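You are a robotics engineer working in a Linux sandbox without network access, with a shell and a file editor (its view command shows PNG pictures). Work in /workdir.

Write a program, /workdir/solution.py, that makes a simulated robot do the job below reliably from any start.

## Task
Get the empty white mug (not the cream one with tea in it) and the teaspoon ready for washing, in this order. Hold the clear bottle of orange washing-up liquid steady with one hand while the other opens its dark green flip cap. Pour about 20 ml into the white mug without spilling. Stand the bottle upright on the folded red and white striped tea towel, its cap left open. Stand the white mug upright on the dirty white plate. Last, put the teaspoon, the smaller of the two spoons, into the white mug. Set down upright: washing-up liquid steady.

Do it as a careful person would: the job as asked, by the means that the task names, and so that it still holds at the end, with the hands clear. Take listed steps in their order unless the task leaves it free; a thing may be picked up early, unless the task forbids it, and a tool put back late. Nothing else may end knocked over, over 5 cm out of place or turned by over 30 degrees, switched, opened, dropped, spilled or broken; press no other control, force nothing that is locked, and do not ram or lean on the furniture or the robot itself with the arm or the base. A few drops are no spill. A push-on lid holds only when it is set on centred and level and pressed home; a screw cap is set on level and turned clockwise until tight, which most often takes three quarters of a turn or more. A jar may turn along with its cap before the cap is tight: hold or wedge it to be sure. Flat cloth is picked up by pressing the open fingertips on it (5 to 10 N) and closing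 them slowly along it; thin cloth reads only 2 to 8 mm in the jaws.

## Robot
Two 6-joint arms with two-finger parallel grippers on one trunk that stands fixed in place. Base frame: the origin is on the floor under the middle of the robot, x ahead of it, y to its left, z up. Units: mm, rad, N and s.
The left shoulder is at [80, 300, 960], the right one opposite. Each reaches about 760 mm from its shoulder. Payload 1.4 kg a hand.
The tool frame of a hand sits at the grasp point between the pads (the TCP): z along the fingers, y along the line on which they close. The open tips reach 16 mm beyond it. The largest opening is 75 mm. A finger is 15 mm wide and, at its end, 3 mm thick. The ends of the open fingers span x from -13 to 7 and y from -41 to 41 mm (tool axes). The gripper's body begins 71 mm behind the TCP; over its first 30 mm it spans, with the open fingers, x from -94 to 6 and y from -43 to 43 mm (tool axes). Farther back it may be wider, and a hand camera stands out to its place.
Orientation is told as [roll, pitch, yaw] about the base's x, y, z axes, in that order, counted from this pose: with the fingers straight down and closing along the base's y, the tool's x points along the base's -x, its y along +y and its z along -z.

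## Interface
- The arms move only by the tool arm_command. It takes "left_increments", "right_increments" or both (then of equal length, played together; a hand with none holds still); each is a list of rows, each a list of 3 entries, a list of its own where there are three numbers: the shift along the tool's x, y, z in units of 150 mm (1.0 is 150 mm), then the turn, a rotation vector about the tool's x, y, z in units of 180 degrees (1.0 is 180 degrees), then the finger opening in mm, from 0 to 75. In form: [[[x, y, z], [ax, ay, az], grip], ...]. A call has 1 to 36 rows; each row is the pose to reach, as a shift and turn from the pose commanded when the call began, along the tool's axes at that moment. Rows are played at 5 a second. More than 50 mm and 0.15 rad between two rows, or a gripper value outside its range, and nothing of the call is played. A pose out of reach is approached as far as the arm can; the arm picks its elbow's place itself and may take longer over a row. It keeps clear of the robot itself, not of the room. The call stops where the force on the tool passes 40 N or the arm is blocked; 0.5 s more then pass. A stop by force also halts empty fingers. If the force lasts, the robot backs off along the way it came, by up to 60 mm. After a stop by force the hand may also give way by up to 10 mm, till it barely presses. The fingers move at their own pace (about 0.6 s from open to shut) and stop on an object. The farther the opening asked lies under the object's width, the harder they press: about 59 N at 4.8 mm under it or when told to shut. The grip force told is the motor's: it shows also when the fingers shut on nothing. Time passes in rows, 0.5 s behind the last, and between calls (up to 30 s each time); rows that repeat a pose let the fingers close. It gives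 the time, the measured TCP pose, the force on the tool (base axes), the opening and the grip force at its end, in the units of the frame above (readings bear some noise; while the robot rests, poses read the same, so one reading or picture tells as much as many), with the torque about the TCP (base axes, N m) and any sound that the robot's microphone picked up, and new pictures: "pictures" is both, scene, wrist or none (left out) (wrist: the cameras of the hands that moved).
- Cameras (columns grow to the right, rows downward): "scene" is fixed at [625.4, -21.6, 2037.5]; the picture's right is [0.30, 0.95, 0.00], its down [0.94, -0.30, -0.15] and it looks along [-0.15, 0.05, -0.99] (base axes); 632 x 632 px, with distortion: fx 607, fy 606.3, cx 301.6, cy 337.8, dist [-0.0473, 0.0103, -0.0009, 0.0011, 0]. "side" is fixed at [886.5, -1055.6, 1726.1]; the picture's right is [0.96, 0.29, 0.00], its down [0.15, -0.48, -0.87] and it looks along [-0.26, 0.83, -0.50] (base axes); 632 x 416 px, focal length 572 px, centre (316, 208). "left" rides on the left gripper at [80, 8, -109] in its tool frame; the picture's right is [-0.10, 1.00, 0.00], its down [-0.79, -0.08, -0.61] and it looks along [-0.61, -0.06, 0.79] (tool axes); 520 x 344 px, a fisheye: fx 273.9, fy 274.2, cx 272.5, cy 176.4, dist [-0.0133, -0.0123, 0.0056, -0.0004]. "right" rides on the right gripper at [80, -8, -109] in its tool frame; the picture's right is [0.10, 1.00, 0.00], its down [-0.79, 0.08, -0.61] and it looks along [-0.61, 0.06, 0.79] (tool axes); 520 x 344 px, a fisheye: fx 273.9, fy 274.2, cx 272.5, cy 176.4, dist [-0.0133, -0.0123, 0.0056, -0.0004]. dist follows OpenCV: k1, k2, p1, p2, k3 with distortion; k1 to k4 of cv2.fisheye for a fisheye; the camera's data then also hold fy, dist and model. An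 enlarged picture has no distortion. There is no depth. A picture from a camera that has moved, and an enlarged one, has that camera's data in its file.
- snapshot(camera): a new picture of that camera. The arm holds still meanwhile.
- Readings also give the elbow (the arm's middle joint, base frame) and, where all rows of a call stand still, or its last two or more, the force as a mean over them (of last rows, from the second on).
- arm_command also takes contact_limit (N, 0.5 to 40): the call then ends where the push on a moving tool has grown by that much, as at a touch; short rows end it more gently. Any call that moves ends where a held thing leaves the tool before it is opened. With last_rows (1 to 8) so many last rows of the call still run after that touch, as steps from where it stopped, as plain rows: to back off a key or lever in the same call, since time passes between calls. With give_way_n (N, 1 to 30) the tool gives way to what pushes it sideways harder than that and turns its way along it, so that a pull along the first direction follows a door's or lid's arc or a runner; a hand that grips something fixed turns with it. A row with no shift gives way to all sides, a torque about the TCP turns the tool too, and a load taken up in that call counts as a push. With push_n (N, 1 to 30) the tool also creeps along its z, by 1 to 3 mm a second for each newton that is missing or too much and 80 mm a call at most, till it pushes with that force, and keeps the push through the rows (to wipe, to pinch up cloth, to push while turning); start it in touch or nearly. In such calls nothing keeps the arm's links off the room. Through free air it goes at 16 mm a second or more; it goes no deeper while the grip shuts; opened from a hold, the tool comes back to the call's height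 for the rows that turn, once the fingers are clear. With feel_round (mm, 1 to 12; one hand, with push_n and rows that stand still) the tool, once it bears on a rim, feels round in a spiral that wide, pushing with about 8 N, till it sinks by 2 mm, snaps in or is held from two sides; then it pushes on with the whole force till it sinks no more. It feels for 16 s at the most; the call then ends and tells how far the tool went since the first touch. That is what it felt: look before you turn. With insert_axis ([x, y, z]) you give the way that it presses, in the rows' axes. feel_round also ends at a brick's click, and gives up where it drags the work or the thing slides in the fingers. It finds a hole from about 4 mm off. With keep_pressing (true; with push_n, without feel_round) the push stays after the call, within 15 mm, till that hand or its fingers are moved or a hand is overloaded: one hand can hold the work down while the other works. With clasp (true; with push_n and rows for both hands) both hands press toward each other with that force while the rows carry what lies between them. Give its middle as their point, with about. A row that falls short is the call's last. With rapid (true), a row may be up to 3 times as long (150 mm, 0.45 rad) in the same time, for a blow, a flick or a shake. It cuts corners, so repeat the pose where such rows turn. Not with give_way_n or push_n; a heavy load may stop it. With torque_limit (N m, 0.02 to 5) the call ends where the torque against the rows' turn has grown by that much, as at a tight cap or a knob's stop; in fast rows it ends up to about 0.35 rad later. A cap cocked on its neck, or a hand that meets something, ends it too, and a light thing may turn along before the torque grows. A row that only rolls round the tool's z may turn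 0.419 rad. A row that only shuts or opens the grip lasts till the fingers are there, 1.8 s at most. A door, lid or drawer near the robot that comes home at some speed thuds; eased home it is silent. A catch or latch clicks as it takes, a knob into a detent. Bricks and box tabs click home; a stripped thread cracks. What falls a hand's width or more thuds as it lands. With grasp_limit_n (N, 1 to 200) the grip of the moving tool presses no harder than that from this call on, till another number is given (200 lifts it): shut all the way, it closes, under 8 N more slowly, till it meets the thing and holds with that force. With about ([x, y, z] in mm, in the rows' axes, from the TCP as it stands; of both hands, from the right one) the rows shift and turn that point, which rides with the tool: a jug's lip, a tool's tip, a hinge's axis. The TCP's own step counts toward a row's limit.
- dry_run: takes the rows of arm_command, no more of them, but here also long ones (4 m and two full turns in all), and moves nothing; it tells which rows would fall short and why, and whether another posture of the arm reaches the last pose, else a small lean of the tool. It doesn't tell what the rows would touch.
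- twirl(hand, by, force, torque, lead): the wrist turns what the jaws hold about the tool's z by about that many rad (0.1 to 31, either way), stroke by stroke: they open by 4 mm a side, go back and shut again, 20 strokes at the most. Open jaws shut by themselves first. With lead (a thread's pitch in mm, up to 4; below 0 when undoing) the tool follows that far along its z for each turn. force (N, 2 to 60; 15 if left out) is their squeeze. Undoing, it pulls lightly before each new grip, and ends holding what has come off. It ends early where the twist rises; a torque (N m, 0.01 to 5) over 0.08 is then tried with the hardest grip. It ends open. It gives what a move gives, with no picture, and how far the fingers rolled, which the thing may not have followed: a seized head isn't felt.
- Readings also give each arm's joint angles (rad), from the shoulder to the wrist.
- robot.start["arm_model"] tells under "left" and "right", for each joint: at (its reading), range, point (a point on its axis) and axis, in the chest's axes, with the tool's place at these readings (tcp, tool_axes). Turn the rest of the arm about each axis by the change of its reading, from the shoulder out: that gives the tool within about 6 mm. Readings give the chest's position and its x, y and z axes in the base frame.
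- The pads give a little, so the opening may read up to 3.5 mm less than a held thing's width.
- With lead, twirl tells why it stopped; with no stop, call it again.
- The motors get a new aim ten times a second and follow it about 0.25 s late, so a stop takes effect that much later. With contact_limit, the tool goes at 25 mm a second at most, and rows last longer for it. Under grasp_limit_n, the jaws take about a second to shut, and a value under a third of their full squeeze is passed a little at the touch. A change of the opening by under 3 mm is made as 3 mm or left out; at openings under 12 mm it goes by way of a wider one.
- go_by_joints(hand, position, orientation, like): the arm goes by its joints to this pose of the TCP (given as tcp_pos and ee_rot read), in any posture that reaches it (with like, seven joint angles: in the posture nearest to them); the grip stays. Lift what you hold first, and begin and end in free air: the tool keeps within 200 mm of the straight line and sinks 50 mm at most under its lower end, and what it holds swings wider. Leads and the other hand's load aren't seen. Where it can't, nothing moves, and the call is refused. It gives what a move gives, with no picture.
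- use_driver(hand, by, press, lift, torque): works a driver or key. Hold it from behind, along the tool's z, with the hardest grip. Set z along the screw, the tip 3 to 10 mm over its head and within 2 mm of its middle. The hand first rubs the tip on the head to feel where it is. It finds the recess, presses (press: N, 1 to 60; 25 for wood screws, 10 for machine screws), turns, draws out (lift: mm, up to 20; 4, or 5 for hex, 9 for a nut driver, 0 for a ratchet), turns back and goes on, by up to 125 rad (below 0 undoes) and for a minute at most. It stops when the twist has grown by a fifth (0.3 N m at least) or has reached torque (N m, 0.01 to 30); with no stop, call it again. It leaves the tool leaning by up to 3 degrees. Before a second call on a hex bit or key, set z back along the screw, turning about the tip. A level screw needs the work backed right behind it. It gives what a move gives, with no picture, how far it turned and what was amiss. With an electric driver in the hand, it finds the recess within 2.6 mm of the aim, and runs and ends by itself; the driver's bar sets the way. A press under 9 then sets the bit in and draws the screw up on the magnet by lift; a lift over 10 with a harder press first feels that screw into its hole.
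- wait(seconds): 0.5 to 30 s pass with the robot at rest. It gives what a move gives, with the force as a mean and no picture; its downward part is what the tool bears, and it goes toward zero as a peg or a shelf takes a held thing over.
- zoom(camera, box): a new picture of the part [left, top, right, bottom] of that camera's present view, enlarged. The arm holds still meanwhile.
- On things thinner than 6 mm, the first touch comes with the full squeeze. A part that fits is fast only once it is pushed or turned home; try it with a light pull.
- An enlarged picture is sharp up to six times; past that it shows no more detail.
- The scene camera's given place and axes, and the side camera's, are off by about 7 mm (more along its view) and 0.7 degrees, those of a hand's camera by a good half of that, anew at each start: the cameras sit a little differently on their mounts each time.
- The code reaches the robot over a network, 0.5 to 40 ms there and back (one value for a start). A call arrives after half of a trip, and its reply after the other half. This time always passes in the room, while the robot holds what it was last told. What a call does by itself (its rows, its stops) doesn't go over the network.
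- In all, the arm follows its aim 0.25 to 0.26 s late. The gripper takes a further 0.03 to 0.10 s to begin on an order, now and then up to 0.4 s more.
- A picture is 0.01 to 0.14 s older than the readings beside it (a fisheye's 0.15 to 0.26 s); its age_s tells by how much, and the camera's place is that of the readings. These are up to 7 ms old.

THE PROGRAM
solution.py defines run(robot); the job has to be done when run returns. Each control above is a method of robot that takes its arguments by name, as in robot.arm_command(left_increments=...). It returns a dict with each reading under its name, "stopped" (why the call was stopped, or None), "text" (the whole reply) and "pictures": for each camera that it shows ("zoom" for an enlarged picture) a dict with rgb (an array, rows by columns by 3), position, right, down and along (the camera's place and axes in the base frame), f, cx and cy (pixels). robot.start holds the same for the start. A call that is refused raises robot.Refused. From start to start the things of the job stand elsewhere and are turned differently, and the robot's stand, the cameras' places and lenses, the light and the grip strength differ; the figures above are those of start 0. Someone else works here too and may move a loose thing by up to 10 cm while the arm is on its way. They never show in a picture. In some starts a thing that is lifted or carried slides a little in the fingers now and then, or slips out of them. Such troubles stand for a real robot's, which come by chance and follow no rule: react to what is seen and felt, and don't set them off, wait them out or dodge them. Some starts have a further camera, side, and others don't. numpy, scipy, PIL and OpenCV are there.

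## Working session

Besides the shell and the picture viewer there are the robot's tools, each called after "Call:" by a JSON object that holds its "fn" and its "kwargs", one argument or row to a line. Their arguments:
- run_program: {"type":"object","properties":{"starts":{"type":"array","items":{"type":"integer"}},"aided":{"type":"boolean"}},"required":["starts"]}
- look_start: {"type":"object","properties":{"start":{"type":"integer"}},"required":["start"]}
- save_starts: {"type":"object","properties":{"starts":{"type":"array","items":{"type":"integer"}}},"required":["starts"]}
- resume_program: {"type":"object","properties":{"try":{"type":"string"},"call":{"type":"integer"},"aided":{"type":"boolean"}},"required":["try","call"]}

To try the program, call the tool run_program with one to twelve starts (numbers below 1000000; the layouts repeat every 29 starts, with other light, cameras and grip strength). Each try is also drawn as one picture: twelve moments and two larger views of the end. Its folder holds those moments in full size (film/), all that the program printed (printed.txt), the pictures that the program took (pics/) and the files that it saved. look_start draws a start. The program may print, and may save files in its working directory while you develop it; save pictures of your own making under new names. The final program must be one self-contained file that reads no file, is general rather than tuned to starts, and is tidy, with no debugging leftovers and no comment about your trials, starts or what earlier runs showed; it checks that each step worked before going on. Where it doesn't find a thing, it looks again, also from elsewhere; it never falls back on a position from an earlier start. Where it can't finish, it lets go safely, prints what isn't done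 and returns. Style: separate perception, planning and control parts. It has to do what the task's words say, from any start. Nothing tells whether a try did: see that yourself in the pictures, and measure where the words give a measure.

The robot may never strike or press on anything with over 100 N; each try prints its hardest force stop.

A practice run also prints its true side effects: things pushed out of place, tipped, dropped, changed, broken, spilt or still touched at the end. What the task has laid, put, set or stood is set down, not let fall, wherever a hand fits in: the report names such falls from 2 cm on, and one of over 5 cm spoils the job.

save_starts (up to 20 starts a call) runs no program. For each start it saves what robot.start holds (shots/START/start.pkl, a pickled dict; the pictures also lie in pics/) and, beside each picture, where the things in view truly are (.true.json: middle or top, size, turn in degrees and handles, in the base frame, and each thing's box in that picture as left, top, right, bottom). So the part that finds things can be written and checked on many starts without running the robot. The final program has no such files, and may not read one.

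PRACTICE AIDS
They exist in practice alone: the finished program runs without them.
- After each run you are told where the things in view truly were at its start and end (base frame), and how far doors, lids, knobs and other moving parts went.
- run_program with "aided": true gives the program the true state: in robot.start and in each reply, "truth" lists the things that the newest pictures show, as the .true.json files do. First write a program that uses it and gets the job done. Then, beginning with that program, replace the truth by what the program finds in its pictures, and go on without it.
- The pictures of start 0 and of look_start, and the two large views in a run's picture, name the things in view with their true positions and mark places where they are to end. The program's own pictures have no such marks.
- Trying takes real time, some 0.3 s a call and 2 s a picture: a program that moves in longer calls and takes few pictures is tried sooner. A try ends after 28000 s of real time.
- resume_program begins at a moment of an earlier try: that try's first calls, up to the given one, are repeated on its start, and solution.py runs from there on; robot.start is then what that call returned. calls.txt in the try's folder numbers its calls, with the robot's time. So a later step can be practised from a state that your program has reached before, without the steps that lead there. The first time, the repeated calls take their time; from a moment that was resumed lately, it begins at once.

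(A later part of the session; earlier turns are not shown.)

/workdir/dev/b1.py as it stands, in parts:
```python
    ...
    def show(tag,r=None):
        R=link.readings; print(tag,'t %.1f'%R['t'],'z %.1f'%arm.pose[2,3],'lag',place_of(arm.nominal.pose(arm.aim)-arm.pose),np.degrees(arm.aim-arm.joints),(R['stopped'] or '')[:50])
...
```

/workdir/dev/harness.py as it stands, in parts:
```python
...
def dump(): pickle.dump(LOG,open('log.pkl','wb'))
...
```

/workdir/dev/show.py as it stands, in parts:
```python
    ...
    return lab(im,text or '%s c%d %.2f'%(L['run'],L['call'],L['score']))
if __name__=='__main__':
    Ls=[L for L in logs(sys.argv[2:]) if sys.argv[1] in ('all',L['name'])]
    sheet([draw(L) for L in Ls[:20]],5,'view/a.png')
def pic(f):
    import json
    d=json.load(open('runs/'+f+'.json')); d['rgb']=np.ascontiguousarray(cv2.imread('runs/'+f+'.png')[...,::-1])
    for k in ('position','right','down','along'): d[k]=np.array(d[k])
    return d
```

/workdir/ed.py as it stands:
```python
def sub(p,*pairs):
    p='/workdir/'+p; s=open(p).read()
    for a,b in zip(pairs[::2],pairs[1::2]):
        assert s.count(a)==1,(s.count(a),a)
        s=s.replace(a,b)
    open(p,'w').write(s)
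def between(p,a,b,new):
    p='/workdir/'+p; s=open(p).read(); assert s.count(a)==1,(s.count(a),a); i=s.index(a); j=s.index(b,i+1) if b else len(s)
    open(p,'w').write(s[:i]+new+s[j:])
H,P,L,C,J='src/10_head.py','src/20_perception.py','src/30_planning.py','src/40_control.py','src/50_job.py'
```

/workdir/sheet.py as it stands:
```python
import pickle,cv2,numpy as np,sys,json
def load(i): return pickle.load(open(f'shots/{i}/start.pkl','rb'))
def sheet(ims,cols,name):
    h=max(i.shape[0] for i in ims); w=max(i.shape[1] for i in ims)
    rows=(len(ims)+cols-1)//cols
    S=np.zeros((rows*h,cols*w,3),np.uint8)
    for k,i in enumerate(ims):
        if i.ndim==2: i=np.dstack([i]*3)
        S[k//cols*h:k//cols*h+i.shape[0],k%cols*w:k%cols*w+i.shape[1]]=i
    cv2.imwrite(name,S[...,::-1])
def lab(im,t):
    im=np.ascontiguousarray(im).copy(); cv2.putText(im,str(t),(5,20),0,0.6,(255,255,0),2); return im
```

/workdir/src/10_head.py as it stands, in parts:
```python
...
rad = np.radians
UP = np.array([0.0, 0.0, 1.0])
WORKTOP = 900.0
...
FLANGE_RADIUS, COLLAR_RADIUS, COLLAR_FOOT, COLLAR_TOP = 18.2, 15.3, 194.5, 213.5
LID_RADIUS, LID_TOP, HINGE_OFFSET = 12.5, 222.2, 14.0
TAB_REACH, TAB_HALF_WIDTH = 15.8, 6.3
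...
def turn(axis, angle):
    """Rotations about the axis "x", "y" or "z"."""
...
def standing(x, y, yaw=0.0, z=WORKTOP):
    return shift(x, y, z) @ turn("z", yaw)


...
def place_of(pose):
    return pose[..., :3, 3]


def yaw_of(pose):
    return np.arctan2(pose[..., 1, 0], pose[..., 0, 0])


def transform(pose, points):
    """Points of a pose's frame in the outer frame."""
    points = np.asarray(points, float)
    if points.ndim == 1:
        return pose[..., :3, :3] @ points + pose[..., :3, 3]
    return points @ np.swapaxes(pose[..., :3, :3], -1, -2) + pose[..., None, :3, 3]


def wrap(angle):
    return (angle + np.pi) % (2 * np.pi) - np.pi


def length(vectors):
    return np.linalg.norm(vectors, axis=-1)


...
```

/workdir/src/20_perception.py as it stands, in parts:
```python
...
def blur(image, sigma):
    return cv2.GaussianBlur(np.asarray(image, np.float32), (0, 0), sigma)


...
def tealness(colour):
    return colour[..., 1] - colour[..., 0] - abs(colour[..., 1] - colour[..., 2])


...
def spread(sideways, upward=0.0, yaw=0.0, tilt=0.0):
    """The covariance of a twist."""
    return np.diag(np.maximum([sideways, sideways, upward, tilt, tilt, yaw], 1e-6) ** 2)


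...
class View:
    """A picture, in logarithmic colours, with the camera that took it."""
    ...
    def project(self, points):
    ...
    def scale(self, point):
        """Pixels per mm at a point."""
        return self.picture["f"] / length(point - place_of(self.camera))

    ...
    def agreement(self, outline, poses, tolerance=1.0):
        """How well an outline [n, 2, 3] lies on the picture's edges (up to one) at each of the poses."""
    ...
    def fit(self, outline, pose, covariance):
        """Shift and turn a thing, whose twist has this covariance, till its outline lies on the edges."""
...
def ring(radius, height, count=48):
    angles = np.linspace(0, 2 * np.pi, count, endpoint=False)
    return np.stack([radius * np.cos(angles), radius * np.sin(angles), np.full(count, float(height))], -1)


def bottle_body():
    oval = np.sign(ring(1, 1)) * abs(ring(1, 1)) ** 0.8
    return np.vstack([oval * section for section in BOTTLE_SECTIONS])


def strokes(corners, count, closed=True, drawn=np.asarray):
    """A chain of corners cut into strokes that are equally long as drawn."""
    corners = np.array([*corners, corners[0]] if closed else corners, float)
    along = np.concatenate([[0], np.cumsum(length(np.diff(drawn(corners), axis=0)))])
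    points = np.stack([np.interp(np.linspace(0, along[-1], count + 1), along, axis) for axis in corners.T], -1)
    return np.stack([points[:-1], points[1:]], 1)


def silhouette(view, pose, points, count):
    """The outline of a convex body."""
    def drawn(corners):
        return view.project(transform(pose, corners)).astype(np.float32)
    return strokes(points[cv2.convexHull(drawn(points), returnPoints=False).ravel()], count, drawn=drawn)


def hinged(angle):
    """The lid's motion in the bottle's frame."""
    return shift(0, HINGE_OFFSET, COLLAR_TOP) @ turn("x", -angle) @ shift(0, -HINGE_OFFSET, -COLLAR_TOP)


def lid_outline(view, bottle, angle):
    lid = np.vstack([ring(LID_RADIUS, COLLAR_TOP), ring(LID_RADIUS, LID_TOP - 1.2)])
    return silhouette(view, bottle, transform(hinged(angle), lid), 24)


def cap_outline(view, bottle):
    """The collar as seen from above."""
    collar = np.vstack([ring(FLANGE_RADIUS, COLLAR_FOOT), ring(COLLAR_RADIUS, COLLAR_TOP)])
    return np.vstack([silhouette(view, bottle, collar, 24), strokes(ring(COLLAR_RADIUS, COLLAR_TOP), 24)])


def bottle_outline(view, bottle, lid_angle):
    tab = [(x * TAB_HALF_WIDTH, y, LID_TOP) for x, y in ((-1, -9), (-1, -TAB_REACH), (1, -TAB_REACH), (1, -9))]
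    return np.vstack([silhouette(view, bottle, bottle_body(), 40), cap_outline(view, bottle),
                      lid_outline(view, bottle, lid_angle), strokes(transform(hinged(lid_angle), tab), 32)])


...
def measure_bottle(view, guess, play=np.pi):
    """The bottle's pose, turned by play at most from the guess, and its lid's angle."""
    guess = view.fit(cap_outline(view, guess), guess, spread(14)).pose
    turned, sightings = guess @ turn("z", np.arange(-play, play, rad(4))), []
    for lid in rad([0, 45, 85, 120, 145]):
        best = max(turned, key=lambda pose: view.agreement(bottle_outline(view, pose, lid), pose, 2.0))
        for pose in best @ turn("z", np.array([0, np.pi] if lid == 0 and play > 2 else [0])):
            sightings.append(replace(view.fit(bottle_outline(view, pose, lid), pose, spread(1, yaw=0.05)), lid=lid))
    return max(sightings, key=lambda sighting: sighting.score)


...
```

View /workdir/view/a.png

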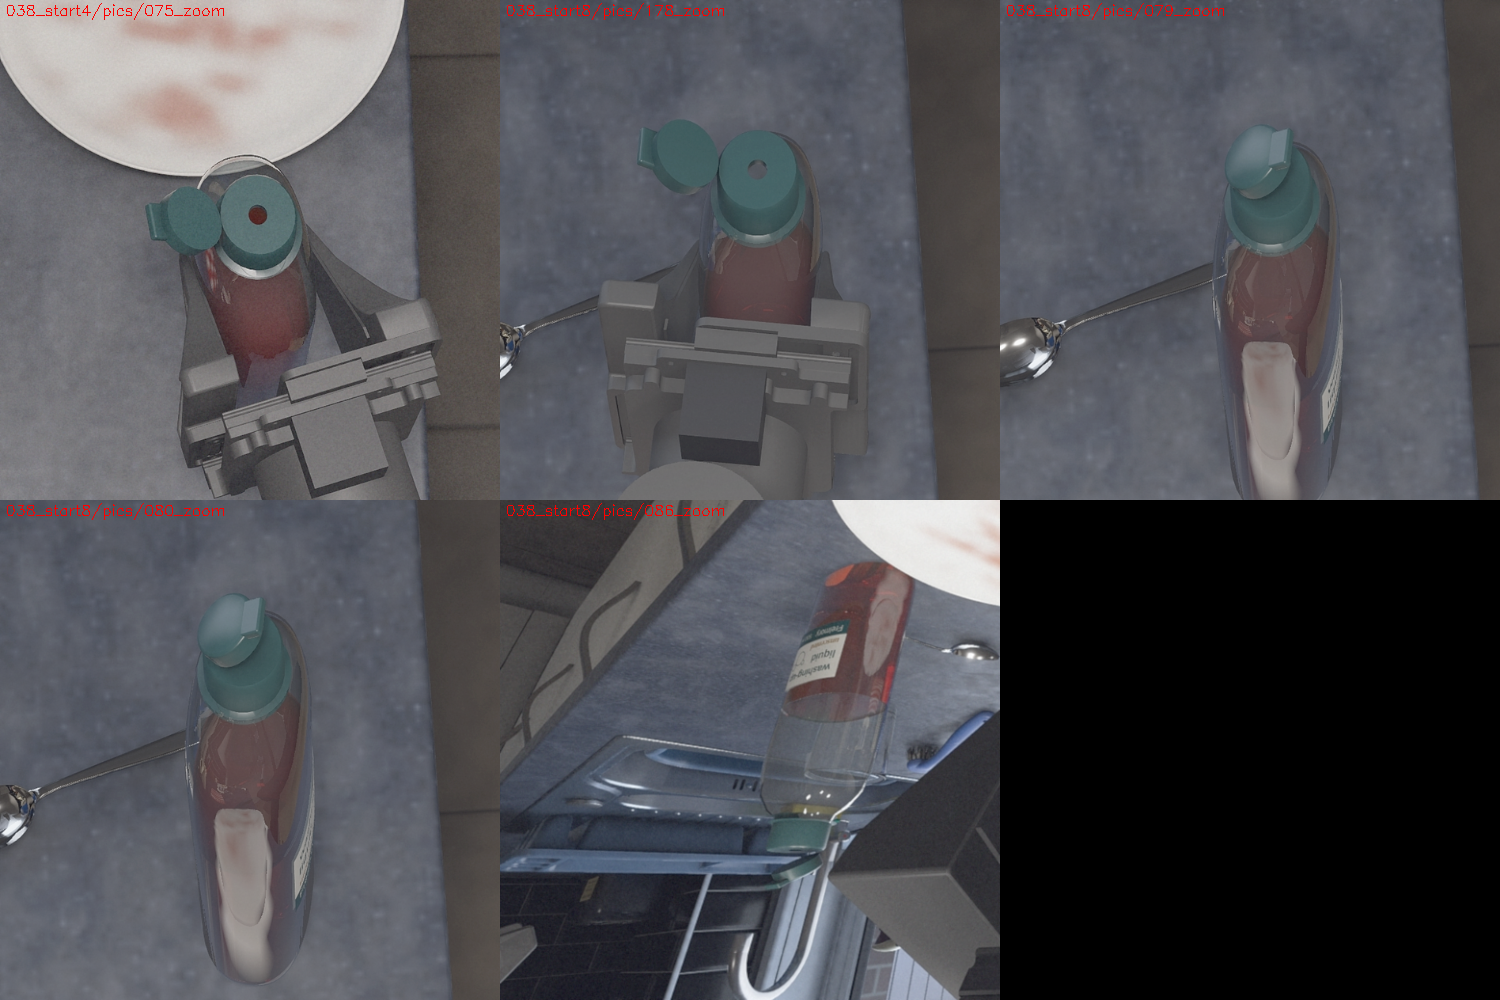

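```bash
cd /workdir; tail -n +1 dev/b1.py dev/b2.py dev/f1.py dev/s2.py; cat runs/042_start9/printed.txt | tail -30; cat runs/044_start9/printed.txt | tail -30
```

```text
==> dev/b1.py <==

np.set_printoptions(precision=1,suppress=True,linewidth=200)
def run(robot):
    link=Link(robot); arm=Arm(link,'right'); arm.aim=arm.joints+rad([-0.1,.7,-.5,0,-.1,.2]); arm.opening=0.
    q0=arm.joints; p0=arm.pose; arm.weight_centre=np.array([79.,0,4])
    def show(tag,r=None):
        R=link.readings; print(tag,'t %.1f'%R['t'],'z %.1f'%arm.pose[2,3],'lag',place_of(arm.nominal.pose(arm.aim)-arm.pose),np.degrees(arm.aim-arm.joints),(R['stopped'] or '')[:50])
    def send(aims,**o):
        rows=[[(place_of(m)/150).tolist(),(rotation_vector(m)/np.pi).tolist(),0.] for m in inverse(arm.nominal.pose(arm.aim))@arm.nominal.pose(aims)]
        r=link.call('arm_command',right_increments=rows,**o); arm.aim=aims[-1]; return r
    def gbj(goal):
        P=arm.nominal.pose(goal); e=Rotation.from_matrix(P[:3,:3]@np.diag([-1,1,-1])).as_euler('xyz')
        r=link.call('go_by_joints',hand='right',position=place_of(P).tolist(),orientation=e.tolist(),like=np.insert(goal,2,0).tolist()); arm.aim=goal; show('  gbj')
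    def up(z):
        g=arm.model.solve(shift(z=z)@p0)[0]; return g-2.9*arm.sag(g)
    gbj(up(100))
    def test(tag,n,dz,**o):
        gbj(up(100)); link.call('wait',seconds=1)
        r=send(np.array([up(100+dz*(k+1)) for k in range(n)]),**o); show(tag)
    test('still give',3,0,give_way_n=30)
    test('creep give',5,1,give_way_n=30)
    test('move give',5,8,give_way_n=30)
    test('still torque',3,0,torque_limit=5)
    test('move 8',5,8)
    test('move -8',5,-8)
    test('move 20',5,20)
    test('move 30',2,30)
    gbj(up(100)); r=link.call('arm_command',left_increments=[[[0,0,0.01],[0,0,0],70]]*3); show('left only')
    gbj(up(100))
    for z in (60,100,101,104,130,100): gbj(up(z))
    link.call('wait',seconds=2); show('wait')

==> dev/b2.py <==

np.set_printoptions(precision=1,suppress=True,linewidth=200)
def run(robot):
    link=Link(robot); side='right' if link.readings['right_opening']<50 else 'left'; arm=Arm(link,side); arm.opening=0.
    p0=arm.pose; arm.weight_centre=np.array([79.,0,4])
    def gbj(goal):
        P=arm.nominal.pose(goal); e=Rotation.from_matrix(P[:3,:3]@np.diag([-1,1,-1])).as_euler('xyz')
        r=link.call('go_by_joints',hand=side,position=place_of(P).tolist(),orientation=e.tolist(),like=np.insert(goal,2,0).tolist()); arm.aim=goal
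    g=arm.model.solve(shift(z=170)@p0)[0]; gbj(g); rs=np.random.default_rng(0); n=0
    while n<26:
        P=shift(rs.uniform(300,650),-arm.model.sign*rs.uniform(50,500),rs.uniform(1230,1330))@pointing(rs.uniform(-1.6,1.6),rs.uniform(-.2,.9))
        g,sl=arm.model.solve(P)
        if sl<.1: continue
        try: gbj(g)
        except Trouble as t: print(t); continue
        link.call('wait',seconds=1); n+=1
        e=np.degrees(arm.aim-arm.joints); lag=place_of(arm.nominal.pose(arm.aim)-arm.pose); rot=np.degrees(length(rotation_vector(inverse(arm.pose)@arm.nominal.pose(arm.aim)))); F=np.array(link.readings[side+'_force'])
        r=link.call('arm_command',**{side+'_increments':[[[0,0,0],[0,0,0],0.]]})
        print('B' if r['stopped'] else '.','%.0f'%length(lag),'%.1f'%rot,e,F)

==> dev/f1.py <==

import pickle
np.set_printoptions(precision=2,suppress=True,linewidth=200)
def run(robot):
    j=Job(robot); rs=np.random.default_rng(0); rec=[]
    for arm in j.arms:
        arm.glide(shift(-30, 0, 125) @ arm.pose, BRISK); arm.follow(np.linspace(arm.joints, PARKED, 30), BRISK)
    Q=rad([0,10,80,5,30,-12])
    for arm in j.arms: arm.follow(np.linspace(arm.joints,Q,30),BRISK)
    def both(aims,tag):
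        kw={}
        for arm in j.arms:
            kw[arm.side+'_increments']=[[(place_of(m)/150).tolist(),(rotation_vector(m)/np.pi).tolist(),60.] for m in inverse(arm.nominal.pose(arm.aim))@arm.nominal.pose(aims)]; arm.aim=aims[-1]
        j.link.call('arm_command',**kw); rec.append((tag,aims[-1],[a.joints for a in j.arms]))
    for k in range(50): both(np.array([Q+rad(rs.uniform(-1,1,6))]),'rand')
    for d in list(np.arange(-1.2,1.3,.15))+list(np.arange(1.2,-1.3,-.15)): both(np.array([Q+rad(d)]),'ramp')
    for k in range(10):
        T=Q+rad(rs.uniform(-1,1,6)); amp=np.linspace(1.3,0.1,10)*(-1)**np.arange(10)
        both(np.array([T+rad(a)*np.array([1,1,-1,1,1,1]) for a in amp]+[T]),'dither1')
    for k in range(10):
        T=Q+rad(rs.uniform(-1,1,6)); amp=np.repeat(np.linspace(1.0,0.1,8)*(-1)**np.arange(8),2)
        both(np.array([T+rad(a)*np.array([1,1,-1,1,1,1]) for a in amp]+[T]),'dither2')
    for k in range(10):
        T=Q+rad(rs.uniform(-1,1,6)); amp=[2.,2.,1.4,.9,.5,.2,0]
        both(np.array([T+rad(a)*np.array([1,1,-1,1,1,1]) for a in amp]+[T]),'oneway')
    pickle.dump(rec,open('rec.pkl','wb'))

==> dev/s2.py <==
# spoon pick statistics
def jobrun(self):
    for arm in self.arms:
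        arm.glide(shift(-30, 0, 125) @ arm.pose, BRISK); arm.follow(np.linspace(arm.joints, PARKED, 30), BRISK)
    self.survey(); self.calibrate(); rng=np.random.default_rng(int(self.scene.poses['spoon'][0,3])); G,costs=grasps_of('spoon'); P=self.planner
    for k in range(12):
        try:
            opts=[(a,g) for a in self.arms for g,m in zip(G,P.rate_hold(a,'spoon',self.scene.poses['spoon']@G)) if m>1.2]
            lean=lambda g:int(round(np.degrees(np.arcsin(g[2,1])))); keys=sorted({(int(round(transform(g@TIP_CORNER,[0,0,0])[0]/12)),abs(lean(g))) for a,g in opts}); keys+=[k_ for k_ in keys if k_[0]<0]; key=keys[rng.integers(len(keys))]; SQUEEZE["spoon"]=(200,14)[k%2]
            opts=[(a,g) for a,g in opts if (int(round(transform(g@TIP_CORNER,[0,0,0])[0]/12)),abs(lean(g)))==key]; arm,g=opts[rng.integers(len(opts))]
            txt='F%d '%SQUEEZE['spoon']+'%s x%d s%d %s t%s'%(arm.side[0],transform(g@TIP_CORNER,[0,0,0])[0],lean(g),hd(g),TRUTH['spoon'].get('tilt'))
            try: _grip0(self,arm,'spoon',g)
            finally: txt+=' gap %.1f miss %s'%(arm.gap,place_of(arm.pose@TIP_CORNER)-place_of(self.scene.poses['spoon']@g@TIP_CORNER))
            self.lift(arm); self.eyes.picture('scene'); M=arm.pose@inverse(g); t=TRUTH['spoon']
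            txt+=' up gap %.1f d%s yaw%d t%d'%(arm.gap,transform(inverse(M),t['centre']+arm.model.offset*[1,1,0])-[0,0,7],wrap(rad(t['yaw'])-yaw_of(M))*57.3,t['tilt'])
            spots=P.free_spots('spoon',3000,[arm]); m=P.rate_hold(arm,'spoon',spots@g); ok=spots[(m>2)&(length(place_of(spots)[:,:2]-arm.model.origin[:2])<520)]
            txt+=' >'; self.set_down(arm,ok[rng.integers(len(ok))] if len(ok) else self.scene.poses['spoon']); self.let_go(arm); print('OK ',txt)
        except Trouble as t:
            print('BAD',txt,t); self.clear_hands()
        self.eyes.renew_overview(); self.search('spoon')
Job.run=jobrun
say=lambda *a:0
_grip0=Job.grip
. 21 5.0 [ 0.2 -1.  -0.4 -3.5  0.7  0.3] [-0.9 -0.3 -3.4]
. 15 3.7 [-0.2 -0.4 -1.  -2.4  0.2 -0.5] [-2.1 -0.6 -7.4]
. 35 6.9 [ 0.1 -1.7 -0.6 -4.6  0.4 -0.1] [ 2.5  1.9 -1.2]
. 25 5.0 [ 0.3 -0.4 -1.9 -3.2  0.7 -0.6] [-3.5 -2.9 -7.6]
. 25 5.3 [-0.2 -0.5 -0.7 -4.1 -0.2  0. ] [-0.2  0.  -2.8]
. 15 4.0 [ 0.1 -0.1 -1.5 -1.8  1.4  0.5] [-2.  -1.1 -5.4]
. 26 5.5 [-0.2 -0.7 -0.7 -4.  -0.  -0.2] [-3.1  0.7 -7.2]
. 29 6.9 [-0.  -0.7 -0.8 -5.3 -0.7 -0.2] [ 0.5 -0.8 -1.6]
. 19 4.6 [-0.1 -0.4 -0.6 -4.  -0.4  0.6] [-0.3  1.1 -2.2]
. 25 4.7 [ 0.2 -0.7 -1.4 -2.7 -0.7  0.3] [-3.8  0.  -6.7]
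. 22 4.5 [-0.3 -0.6 -1.2 -3.5 -0.4  0.9] [-4.8  1.8 -6.9]
B 38 7.7 [ 0.4 -1.5 -0.8 -5.5  0.1 -0.4] [ 2.8 -1.1 -2.1]
. 35 6.1 [ 0.  -0.5 -1.7 -4.  -0.2  0.2] [-2.9 -2.2 -5.3]
. 14 4.0 [ 0.3 -0.7  0.5 -3.9  1.7 -0.4] [-0.7 -1.9 -3.6]
go_by_joints was refused: it found no way there; nothing moved
. 30 6.6 [-0.  -1.2 -0.7 -4.7  0.6 -0.1] [ 1.1  0.3 -0.4]
. 42 6.9 [-0.  -1.7 -2.4 -3.2  0.7 -0.6] [-3.  -1.1 -7.4]
. 22 5.2 [-0.3 -0.5 -0.2 -4.5 -0.2 -0.1] [ 0.6 -0.7  1.1]
. 33 5.1 [-0.2 -1.1 -2.2 -2.5  1.4 -1.1] [-3.6 -1.2 -8.7]
. 39 6.7 [ 0.3 -1.9 -1.2 -3.4  0.5  0.2] [ 0.6 -0.7 -4.4]
. 14 3.7 [ 0.  -0.6  0.4 -3.3  0.4 -0.3] [0.7 0.5 0.4]
go_by_joints was refused: it found no way there; nothing moved
. 28 5.2 [ 0.  -1.1 -1.  -3.3 -1.2  0.7] [ 0.9 -0.4 -3. ]
. 42 7.2 [ 0.1 -1.3 -1.6 -4.3  0.4  0.3] [-4.5 -0.6 -8.2]
. 29 6.1 [ 0.3 -2.  -0.4 -3.9 -0.1 -0.3] [ 5.1 -1.1 -1. ]
. 18 4.1 [-0.1 -0.7 -0.7 -3.   0.6 -0.4] [ 0.2  0.8 -1.1]
. 19 4.1 [-0.1 -0.6 -1.1 -2.4 -0.2  0.1] [-1.7  2.2 -9.2]
. 16 3.8 [ 0.2 -0.8 -0.4 -2.6  1.  -0.4] [ 0.5  0.6 -4.1]
  gbj t 44.9 z 1188.7 lag [-5.5 -4.4 40.2] [ 0.2 -1.7 -0.9 -4.3  0.   0.1] 
  gbj t 45.6 z 1188.7 lag [-5.5 -4.4 40.2] [ 0.2 -1.7 -0.9 -4.3  0.   0.1] 
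still give t 48.8 z 1159.5 lag [-5.3 -4.8 69.4] [ 0.2 -2.4 -1.7 -8.5  0.1 -0.1] stopped in row 3 (right hand): the arm was blocked
  gbj t 49.6 z 1173.3 lag [-5.9 -6.7 55.6] [ 0.1 -2.4 -1.4 -5.5  0.   0.2] 
creep give t 53.1 z 1151.4 lag [-6.5 -6.4 82.6] [ 0.2 -3.1 -2.4 -8.7  0.1 -0.2] stopped in row 5 (right hand): the arm was blocked
  gbj t 53.9 z 1171.8 lag [-7.6 -7.5 57.1] [ 0.2 -2.8 -1.2 -5.5  0.1  0.2] 
move give t 57.5 z 1189.5 lag [-8.3 -9.3 79.3] [ 0.2 -3.  -2.4 -8.1  0.3 -0.2] stopped in row 5 (right hand): the arm was blocked
  gbj t 58.3 z 1173.9 lag [-7.1 -8.2 55. ] [ 0.1 -2.8 -0.9 -5.4  0.   0.2] 
still torque t 61.5 z 1145.6 lag [-6.9 -7.5 83.3] [ 0.2 -3.5 -1.6 -9.8  0.3 -0.2] stopped in row 3 (right hand): the arm was blocked
  gbj t 62.3 z 1169.0 lag [-6.7 -8.1 59.9] [ 0.1 -2.8 -1.4 -5.6  0.1  0.2] 
move 8 t 65.9 z 1192.5 lag [-8.4 -9.3 76.3] [ 0.2 -3.1 -1.5 -9.1  0.3 -0.1] stopped in row 5 (right hand): the arm was blocked
  gbj t 66.7 z 1172.0 lag [-7.3 -7.6 56.9] [ 0.2 -2.7 -1.  -5.8  0.3  0.2] 
move -8 t 70.3 z 1118.9 lag [-2.9 -1.7 69.7] [  0.2  -2.1  -1.1 -10.5   0.1  -0.1] stopped in row 5 (right hand): the arm was blocked
  gbj t 71.2 z 1176.8 lag [-6.1 -6.3 52.1] [ 0.2 -2.2 -1.7 -4.5  0.3 -0. ] 
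move 20 t 74.2 z 1293.7 lag [-4.8 -4.7 33.9] [ 0.2 -0.6 -1.9 -3.6  0.3 -0. ] 
  gbj t 75.3 z 1169.5 lag [-7.9 -9.3 59.4] [ 0.1 -3.2 -0.9 -5.7  0.   0.1] 
move 30 t 77.8 z 1240.0 lag [-9.6 -7.2 48.6] [ 0.4 -1.9 -2.  -3.6  0.3 -0. ] 
  gbj t 78.7 z 1182.2 lag [-5.5 -6.3 46.8] [ 0.1 -2.1 -0.6 -5.6  0.   0.1] 
left only t 79.8 z 1182.2 lag [-5.5 -6.3 46.8] [ 0.1 -2.1 -0.6 -5.6  0.   0.1] 
  gbj t 80.6 z 1182.2 lag [-5.5 -6.3 46.8] [ 0.1 -2.1 -0.6 -5.6  0.   0.1] 
  gbj t 81.4 z 1155.5 lag [-1.4 -1.9 33.1] [ 0.  -0.8 -0.6 -5.3  0.   0.1] 
  gbj t 82.2 z 1175.9 lag [-5.2 -6.8 53. ] [ 0.  -2.2 -2.  -4.1  0.   0.1] 
  gbj t 83.0 z 1176.2 lag [-5.7 -6.5 53.7] [ 0.1 -2.2 -2.1 -4.   0.   0.1] 
  gbj t 83.8 z 1180.4 lag [-6.  -6.9 52.5] [ 0.1 -2.3 -1.9 -4.   0.   0.1] 
  gbj t 84.6 z 1207.9 lag [-7.5 -7.7 50.9] [ 0.2 -2.2 -1.9 -3.9  0.1 -0. ] 
  gbj t 85.4 z 1183.2 lag [-5.2 -5.9 45.7] [ 0.1 -2.  -0.6 -5.6  0.   0.1] 
wait t 87.9 z 1183.7 lag [-5.3 -5.9 45.2] [ 0.1 -2.  -0.6 -5.5  0.   0.1] 
```

```bash
cd /workdir; export PYTHONPATH=$PYTHONPATH:.; cat > dev/t_lid.py <<'E'
exec(open('dev/show.py').read().split("if __name__")[0]); exec(open('dev/show.py').read().split("'view/a.png')")[1])
import json,os
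# collect scene zooms that have the teal cap near the middle
out=[]
for f in sorted(glob.glob('runs/0[2-4]*/pics/*_zoom.json')):
    d=json.load(open(f))
    if d['position'][2]<1800: continue
    k=f[5:-5]; p=pic(k); v=View(p); m=(blur(tealness(v.colour),2)>.12)
    lab_,n=ndimage.label(m)
    if not n: continue
    sz=ndimage.sum(m,lab_,range(1,n+1)); i=np.argmax(sz)+1
    if sz.max()<2500: continue
    dt=ndimage.distance_transform_edt(lab_==i); r,c=np.unravel_index(dt.argmax(),dt.shape)
    if np.hypot(r-316,c-316)>150: continue
    ray=p['along']+p['right']*(c-p['cx'])/p['f']+p['down']*(r-p['cy'])/p['f']; g=p['position']+ray*(WORKTOP+208-p['position'][2])/ray[2]
    out.append((k,g[:2],sz.max()))
pickle.dump(out,open('dev/lidset.pkl','wb')); print(len(out)); print(' '.join(o[0].replace('_start','/').replace('/pics/',':').replace('_zoom','') for o in out))
E
python3 dev/t_lid.py
```

```text
161
020/14:116 023/0:007 023/1:007 023/3:007 023/5:007 023/8:007 024/10:007 024/13:007 024/14:007 024/15:007 024/17:007 024/18:007 024/19:007 025/0:007 025/14:007 025/4:007 025/9:007 026/0:007 026/14:007 026/4:007 026/9:007 027/14:007 027/14:076 027/14:081 027/14:099 027/14:129 027/14:130 027/14:160 028/13:007 028/13:055 028/13:061 028/13:076 028/13:090 028/13:104 028/13:118 028/13:132 028/13:145 028/14:007 028/14:022 028/14:037 028/14:052 028/14:067 028/14:108 028/14:140 028/17:007 028/17:050 028/5:007 028/5:055 029/13:007 029/13:089 029/13:103 029/13:117 029/13:131 029/13:144 029/13:157 029/13:170 029/18:007 029/18:072 029/18:077 029/18:097 029/18:101 029/18:110 029/18:119 029/18:128 029/18:137 029/18:146 029/18:155 029/7:007 029/7:061 029/7:090 029/7:163 029/7:183 029/7:207 029/7:227 029/7:234 029/7:247 029/7:263 029/7:275 029/7:291 029/7:303 030/13:007 030/13:058 030/13:117 030/13:136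 030/13:137 030/13:171 030/13:192 030/13:224 030/13:249 030/13:286 030/13:320 030/2:007 030/2:075 030/2:082 030/2:105 030/2:142 030/2:179 030/2:208 030/2:251 030/3:080 030/3:140 030/3:148 030/3:169 030/3:199 030/3:236 030/3:264 030/7:007 030/7:061 030/7:100 031/7:007 031/7:059 031/7:120 031/7:138 031/7:162 031/7:181 031/7:211 031/7:228 031/7:274 035/13:007 035/17:007 035/2:007 035/5:007 036/13:007 036/17:007 036/2:007 036/5:007 037/13:007 037/17:007 037/2:007 038/0:007 038/0:082 038/1:007 038/1:059 038/1:119 038/1:182 038/4:007 038/4:075 038/4:081 038/4:082 038/6:007 038/8:007 038/8:079 038/8:080 038/8:126 038/8:127 038/8:178 038/9:007 038/9:055 038/9:102 039/0:007 039/0:075 039/2:007 039/2:077 039/3:134 039/5:007 039/5:079 039/5:080 039/5:135 039/6:007 039/6:082 039/9:007
```

```bash
cd /workdir; export PYTHONPATH=$PYTHONPATH:.; cat > dev/t_lid2.py <<'E'
exec(open('dev/show.py').read().split("if __name__")[0]); exec(open('dev/show.py').read().split("'view/a.png')")[1])
import time
S={k.replace('_start','/').replace('/pics/',':').replace('_zoom',''):(k,g) for k,g,_ in pickle.load(open('dev/lidset.pkl','rb'))}
def measure2(view, guess, play=np.pi):
    guess = view.fit(cap_outline(view, guess), guess, spread(14)).pose
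    turned, tries = guess @ turn("z", np.arange(-play, play, rad(4))), []
    for lid in rad([0,15,30,45,60,80,100,115,130,138,145,152]):
        scores=[view.agreement(bottle_outline(view, pose, lid), pose, 2.0) for pose in turned]
        best=turned[np.argmax(scores)]
        for pose in best @ turn("z", np.array([0, np.pi] if lid == 0 and play > 2 else [0])):
            tries.append(replace(view.fit(bottle_outline(view, pose, lid), pose, spread(1, yaw=0.05)), lid=lid))
    return tries
ims=[]
for n in sys.argv[1:]:
    k,g=S[n]; p=pic(k); v=View(p); t=time.time(); T=measure2(v,standing(*g)); s=max(T,key=lambda s:s.score); o=bottle_outline(v,s.pose,s.lid)
    parts=[v.agreement(o[a:b],s.pose) for a,b in ((0,40),(40,64),(64,88),(88,112),(112,144))]
    print(n,'%.1fs'%(time.time()-t),' '.join('%d:%d'%(np.degrees(x.lid)+.1,100*x.score) for x in T),np.round(parts,2))
    c=v.project(transform(s.pose,210*UP)); h=45*v.scale(transform(s.pose,210*UP)); kk=190/h; M=np.array([[kk,0,190-kk*c[0]],[0,kk,190-kk*c[1]]]); im=cv2.warpAffine(p['rgb'],M,(380,380),flags=cv2.INTER_CUBIC); im=np.uint8(255*(im/255.)**.7)
    for q in v.project(transform(s.pose,o[:,0])): cv2.circle(im,tuple(np.int32(M@[*q,1]+.5)),1,(255,255,0),-1)
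    ims.append(lab(im,'%s %d %.2f'%(n,np.degrees(s.lid)+.1,s.score)))
sheet(ims,4,'view/a.png')
E
python3 dev/t_lid2.py 038/4:075 038/8:178 038/8:079 038/8:126 039/0:075 039/2:077 039/5:079 030/3:140 031/7:120 038/9:102 038/1:119 038/8:007
```

```text
038/4:075 1.4s 0:32 0:28 15:32 30:29 45:30 60:33 80:35 100:29 115:35 130:40 138:34 145:31 152:31 [0.25 0.51 0.57 0.33 0.37]
038/8:178 1.4s 0:26 0:25 15:25 30:23 45:27 60:27 80:25 100:25 115:26 130:38 138:38 145:36 152:34 [0.1  0.52 0.56 0.5  0.37]
038/8:079 1.5s 0:31 0:28 15:28 30:42 45:23 60:25 80:26 100:24 115:23 130:24 138:24 145:24 152:24 [0.36 0.32 0.28 0.46 0.64]
038/8:126 1.4s 0:22 0:20 15:21 30:18 45:15 60:17 80:28 100:27 115:16 130:15 138:15 145:15 152:15 [0.21 0.29 0.25 0.18 0.49]
039/0:075 1.4s 0:37 0:38 15:43 30:40 45:42 60:37 80:39 100:38 115:40 130:51 138:54 145:51 152:42 [0.43 0.56 0.74 0.56 0.54]
039/2:077 1.3s 0:34 0:39 15:40 30:37 45:37 60:35 80:39 100:36 115:40 130:49 138:50 145:42 152:44 [0.46 0.39 0.7  0.65 0.42]
039/5:079 1.3s 0:51 0:59 15:61 30:46 45:41 60:40 80:42 100:44 115:45 130:37 138:39 145:41 152:39 [0.47 0.53 0.69 0.7  0.65]
030/3:140 1.3s 0:40 0:42 15:46 30:42 45:43 60:40 80:42 100:52 115:44 130:51 138:58 145:60 152:58 [0.52 0.61 0.73 0.7  0.53]
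031/7:120 1.3s 0:35 0:31 15:33 30:36 45:32 60:36 80:32 100:30 115:36 130:41 138:51 145:48 152:40 [0.42 0.47 0.52 0.6  0.62]
038/9:102 1.4s 0:33 0:27 15:34 30:33 45:32 60:35 80:31 100:30 115:29 130:39 138:45 145:46 152:44 [0.3  0.51 0.63 0.6  0.39]
038/1:119 1.4s 0:71 0:58 15:56 30:53 45:49 60:48 80:52 100:56 115:50 130:50 138:52 145:47 152:46 [0.82 0.63 0.65 0.66 0.73]
038/8:007 1.4s 0:63 0:48 15:56 30:48 45:46 60:31 80:36 100:49 115:46 130:41 138:40 145:42 152:46 [0.57 0.52 0.6  0.68 0.77]
```

View /workdir/view/a.png

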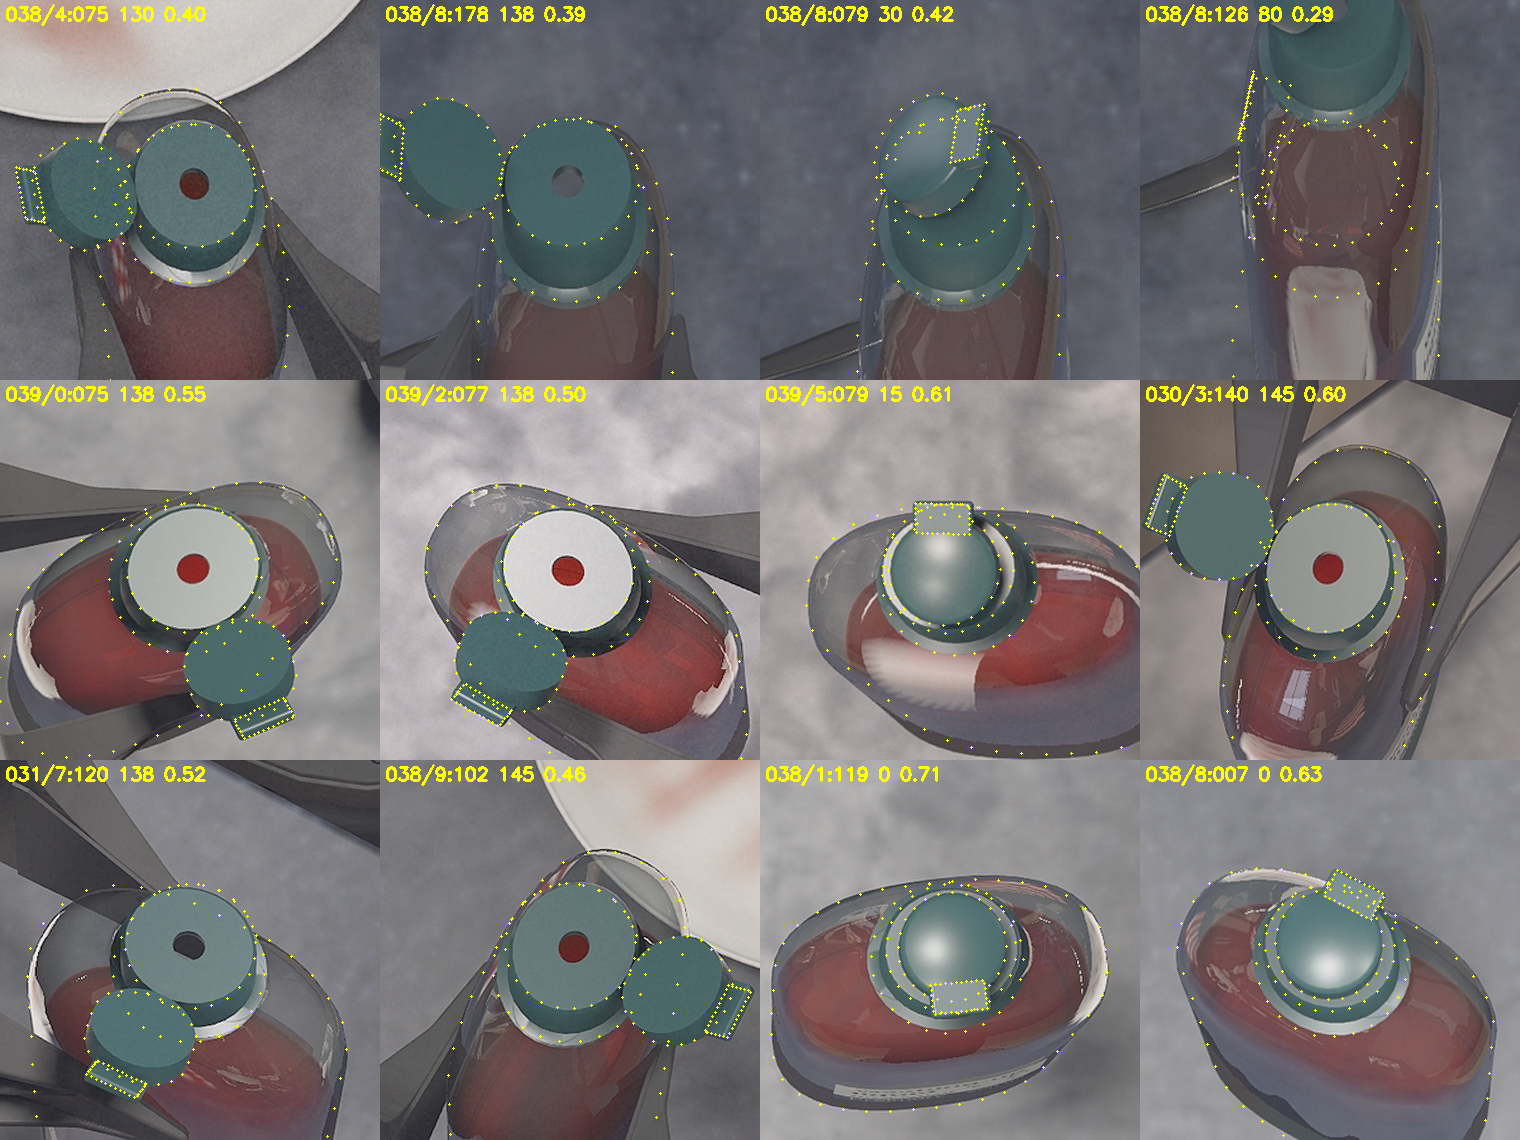

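```bash
cd /workdir; export PYTHONPATH=$PYTHONPATH:. OMP_NUM_THREADS=1 OPENBLAS_NUM_THREADS=1; cat > dev/t_lid3.py <<'E'
exec(open('dev/show.py').read().split("if __name__")[0]); exec(open('dev/show.py').read().split("'view/a.png')")[1])
import copy
S={k.replace('_start','/').replace('/pics/',':').replace('_zoom',''):(k,g) for k,g,_ in pickle.load(open('dev/lidset.pkl','rb'))}
rs=np.random.default_rng(0); bad=[0,0,0]; n=0
for name,(k,g) in S.items():
    p=pic(k); v=View(p); G=standing(*(g+rs.normal(0,7,2)))
    vt=View(p); vt.colour=np.dstack([blur(tealness(v.colour),1.5).clip(0,.25)*3]*3)
    a=v.fit(cap_outline(v,G),G,spread(14))
    b0=vt.fit(cap_outline(v,G)[:24],G,spread(14)); b=v.fit(cap_outline(v,b0.pose),b0.pose,spread(3))
    c0=vt.fit(cap_outline(v,G),G,spread(14)); c=v.fit(cap_outline(v,c0.pose),c0.pose,spread(3))
    R=[a,b,c]; best=max(R,key=lambda s:s.score); d=[length(place_of(s.pose-best.pose)) for s in R]; n+=1
    for i in range(3): bad[i]+=d[i]>1.5
    if max(d)>1.5: print(name,np.round(d,1),np.round([s.score for s in R],2))
print(n,bad)
E
python3 dev/t_lid3.py
```

```text
020/14:116 [ 0.  51.2 33.4] [0.28 0.22 0.24]
027/14:081 [ 0.  22.9 29.3] [0.27 0.17 0.21]
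029/7:207 [ 0.  30.3 30.3] [0.31 0.27 0.27]
030/13:171 [ 0.  38.7 29.9] [0.32 0.25 0.24]
030/2:082 [31.7  0.   0. ] [0.22 0.36 0.36]
030/3:148 [ 0.  30.4 30.3] [0.33 0.3  0.3 ]
031/7:162 [ 0.  30.8 30.7] [0.3  0.28 0.28]
161 [np.int64(1), np.int64(6), np.int64(6)]
```

```bash
cd /workdir; export PYTHONPATH=$PYTHONPATH:. OMP_NUM_THREADS=1 OPENBLAS_NUM_THREADS=1; python3 - <<'E'
from ed import *
sub(H,"LID_RADIUS, LID_TOP, HINGE_OFFSET = 12.5, 222.2, 14.0","LID_RADIUS, LID_TOP, HINGE_OFFSET, SPOUT_RADIUS = 12.5, 222.2, 14.0, 3.7")
sub(P,'''    return np.vstack([silhouette(view, bottle, bottle_body(), 40), cap_outline(view, bottle),
                      lid_outline(view, bottle, lid_angle), strokes(transform(hinged(lid_angle), tab), 32)])
''','''    parts = [silhouette(view, bottle, bottle_body(), 40), cap_outline(view, bottle),
             lid_outline(view, bottle, lid_angle), strokes(transform(hinged(lid_angle), tab), 32)]
    return np.vstack(parts + [strokes(ring(SPOUT_RADIUS, COLLAR_TOP), 16)] * int(lid_angle > rad(90)))
''',"for lid in rad([0, 45, 85, 120, 145]):","for lid in rad([0, 15, 30, 45, 60, 80, 100, 120, 132, 143]):",
"np.array([0, np.pi] if lid == 0 and play > 2 else [0])","np.array([0, np.pi] if lid < rad(20) and play > 2 else [0])")
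E
cat > dev/t_lid4.py <<'E'
exec(open('dev/show.py').read().split("if __name__")[0]); exec(open('dev/show.py').read().split("'view/a.png')")[1])
S={k.replace('_start','/').replace('/pics/',':').replace('_zoom',''):(k,g) for k,g,_ in pickle.load(open('dev/lidset.pkl','rb'))}
_max=max; keep=[]
def max(x,*a,**k):
    if isinstance(x,list) and x and isinstance(x[0],Sighting): keep[:]=x
    return _max(x,*a,**k)
for name,(k,g) in list(S.items())[int(sys.argv[1])::2]:
    p=pic(k); v=View(p); G=standing(*g); G=v.fit(cap_outline(v,G),G,spread(14)).pose
    s=measure_bottle(v,G); alt=[x.score for x in keep if abs(x.lid-s.lid)>rad(35) or abs(wrap(yaw_of(x.pose)-yaw_of(s.pose)))>.5]
    print('%s %d %.2f/%.2f'%(name,np.degrees(s.lid)+.1,s.score,_max(alt)))
E
(python3 dev/t_lid4.py 0 > /tmp/o0 & python3 dev/t_lid4.py 1 > /tmp/o1; wait); sort /tmp/o0 /tmp/o1 | paste - - - - - -
```

```text
020/14:116 100 0.30/0.26	023/0:007 0 0.72/0.57	023/1:007 0 0.69/0.57	023/3:007 0 0.69/0.53	023/5:007 0 0.74/0.57	023/8:007 0 0.61/0.51
024/10:007 0 0.59/0.49	024/13:007 0 0.58/0.48	024/14:007 0 0.72/0.59	024/15:007 0 0.65/0.48	024/17:007 0 0.66/0.53	024/18:007 0 0.73/0.55
024/19:007 0 0.68/0.53	025/0:007 0 0.71/0.57	025/14:007 0 0.72/0.60	025/4:007 0 0.60/0.46	025/9:007 0 0.58/0.47	026/0:007 0 0.71/0.57
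026/14:007 0 0.72/0.60	026/4:007 0 0.60/0.46	026/9:007 0 0.58/0.47	027/14:007 0 0.72/0.59	027/14:076 132 0.67/0.54	027/14:081 45 0.18/0.18
027/14:099 143 0.61/0.46	027/14:129 143 0.61/0.47	027/14:130 143 0.61/0.46	027/14:160 143 0.61/0.47	028/13:007 0 0.58/0.49	028/13:055 0 0.58/0.49
028/13:061 0 0.58/0.49	028/13:076 0 0.58/0.50	028/13:090 0 0.58/0.50	028/13:104 0 0.58/0.50	028/13:118 0 0.58/0.50	028/13:132 0 0.58/0.50
028/13:145 0 0.58/0.49	028/14:007 0 0.72/0.59	028/14:022 0 0.71/0.60	028/14:037 0 0.71/0.60	028/14:052 0 0.72/0.60	028/14:067 0 0.71/0.60
028/14:108 0 0.73/0.61	028/14:140 0 0.72/0.60	028/17:007 0 0.67/0.53	028/17:050 0 0.67/0.53	028/5:007 0 0.75/0.58	028/5:055 0 0.74/0.58
029/13:007 0 0.58/0.49	029/13:089 132 0.63/0.51	029/13:103 132 0.63/0.51	029/13:117 132 0.63/0.52	029/13:131 132 0.63/0.51	029/13:144 132 0.64/0.51
029/13:157 132 0.63/0.51	029/13:170 132 0.63/0.51	029/18:007 0 0.72/0.59	029/18:072 143 0.52/0.45	029/18:077 100 0.20/0.19	029/18:097 143 0.57/0.43
029/18:101 143 0.57/0.43	029/18:110 143 0.58/0.43	029/18:119 143 0.57/0.43	029/18:128 143 0.58/0.43	029/18:137 143 0.58/0.44	029/18:146 143 0.58/0.43
029/18:155 143 0.57/0.43	029/7:007 0 0.64/0.51	029/7:061 0 0.60/0.49	029/7:090 0 0.61/0.49	029/7:163 132 0.48/0.44	029/7:183 132 0.66/0.50
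029/7:207 100 0.27/0.20	029/7:227 143 0.68/0.62	029/7:234 143 0.68/0.63	029/7:247 143 0.69/0.62	029/7:263 143 0.69/0.62	029/7:275 143 0.69/0.62
029/7:291 143 0.69/0.62	029/7:303 143 0.68/0.62	030/13:007 0 0.58/0.49	030/13:058 0 0.59/0.44	030/13:117 143 0.52/0.49	030/13:136 143 0.51/0.41
030/13:137 143 0.50/0.40	030/13:171 0 0.23/0.21	030/13:192 143 0.57/0.41	030/13:224 143 0.57/0.42	030/13:249 143 0.57/0.41	030/13:286 143 0.58/0.42
030/13:320 143 0.56/0.41	030/2:007 0 0.71/0.56	030/2:075 132 0.55/0.41	030/2:082 100 0.23/0.21	030/2:105 143 0.55/0.42	030/2:142 143 0.54/0.42
030/2:179 132 0.54/0.41	030/2:208 143 0.54/0.42	030/2:251 143 0.54/0.41	030/3:080 0 0.65/0.52	030/3:140 143 0.63/0.56	030/3:148 80 0.30/0.23
030/3:169 132 0.55/0.45	030/3:199 132 0.55/0.46	030/3:236 132 0.55/0.45	030/3:264 143 0.55/0.46	030/7:007 0 0.64/0.51	030/7:061 0 0.59/0.49
030/7:100 0 0.60/0.50	031/7:007 0 0.64/0.51	031/7:059 0 0.61/0.48	031/7:120 143 0.49/0.36	031/7:138 132 0.68/0.53	031/7:162 80 0.30/0.21
031/7:181 143 0.69/0.63	031/7:211 143 0.68/0.62	031/7:228 143 0.68/0.63	031/7:274 143 0.68/0.63	035/13:007 0 0.58/0.49	035/17:007 0 0.67/0.53
035/2:007 0 0.71/0.56	035/5:007 0 0.75/0.58	036/13:007 0 0.58/0.49	036/17:007 0 0.67/0.53	036/2:007 0 0.71/0.56	036/5:007 0 0.75/0.58
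037/13:007 0 0.58/0.49	037/17:007 0 0.67/0.53	037/2:007 0 0.71/0.56	038/0:007 0 0.72/0.58	038/0:082 143 0.63/0.46	038/1:007 0 0.70/0.59
038/1:059 0 0.70/0.54	038/1:119 0 0.71/0.59	038/1:182 132 0.59/0.48	038/4:007 0 0.61/0.47	038/4:075 132 0.43/0.36	038/4:081 132 0.51/0.39
038/4:082 132 0.52/0.40	038/6:007 0 0.71/0.53	038/8:007 0 0.63/0.54	038/8:079 30 0.42/0.29	038/8:080 30 0.43/0.29	038/8:126 80 0.29/0.25
038/8:127 80 0.29/0.26	038/8:178 132 0.41/0.32	038/9:007 0 0.58/0.48	038/9:055 0 0.56/0.45	038/9:102 143 0.50/0.37	039/0:007 0 0.72/0.58
039/0:075 132 0.57/0.44	039/2:007 0 0.71/0.56	039/2:077 132 0.54/0.40	039/3:134 143 0.64/0.58	039/5:007 0 0.75/0.58	039/5:079 15 0.61/0.51
039/5:080 0 0.62/0.51	039/5:135 132 0.56/0.48	039/6:007 0 0.71/0.53	039/6:082 132 0.52/0.38	039/9:007 0 0.58/0.48	
```

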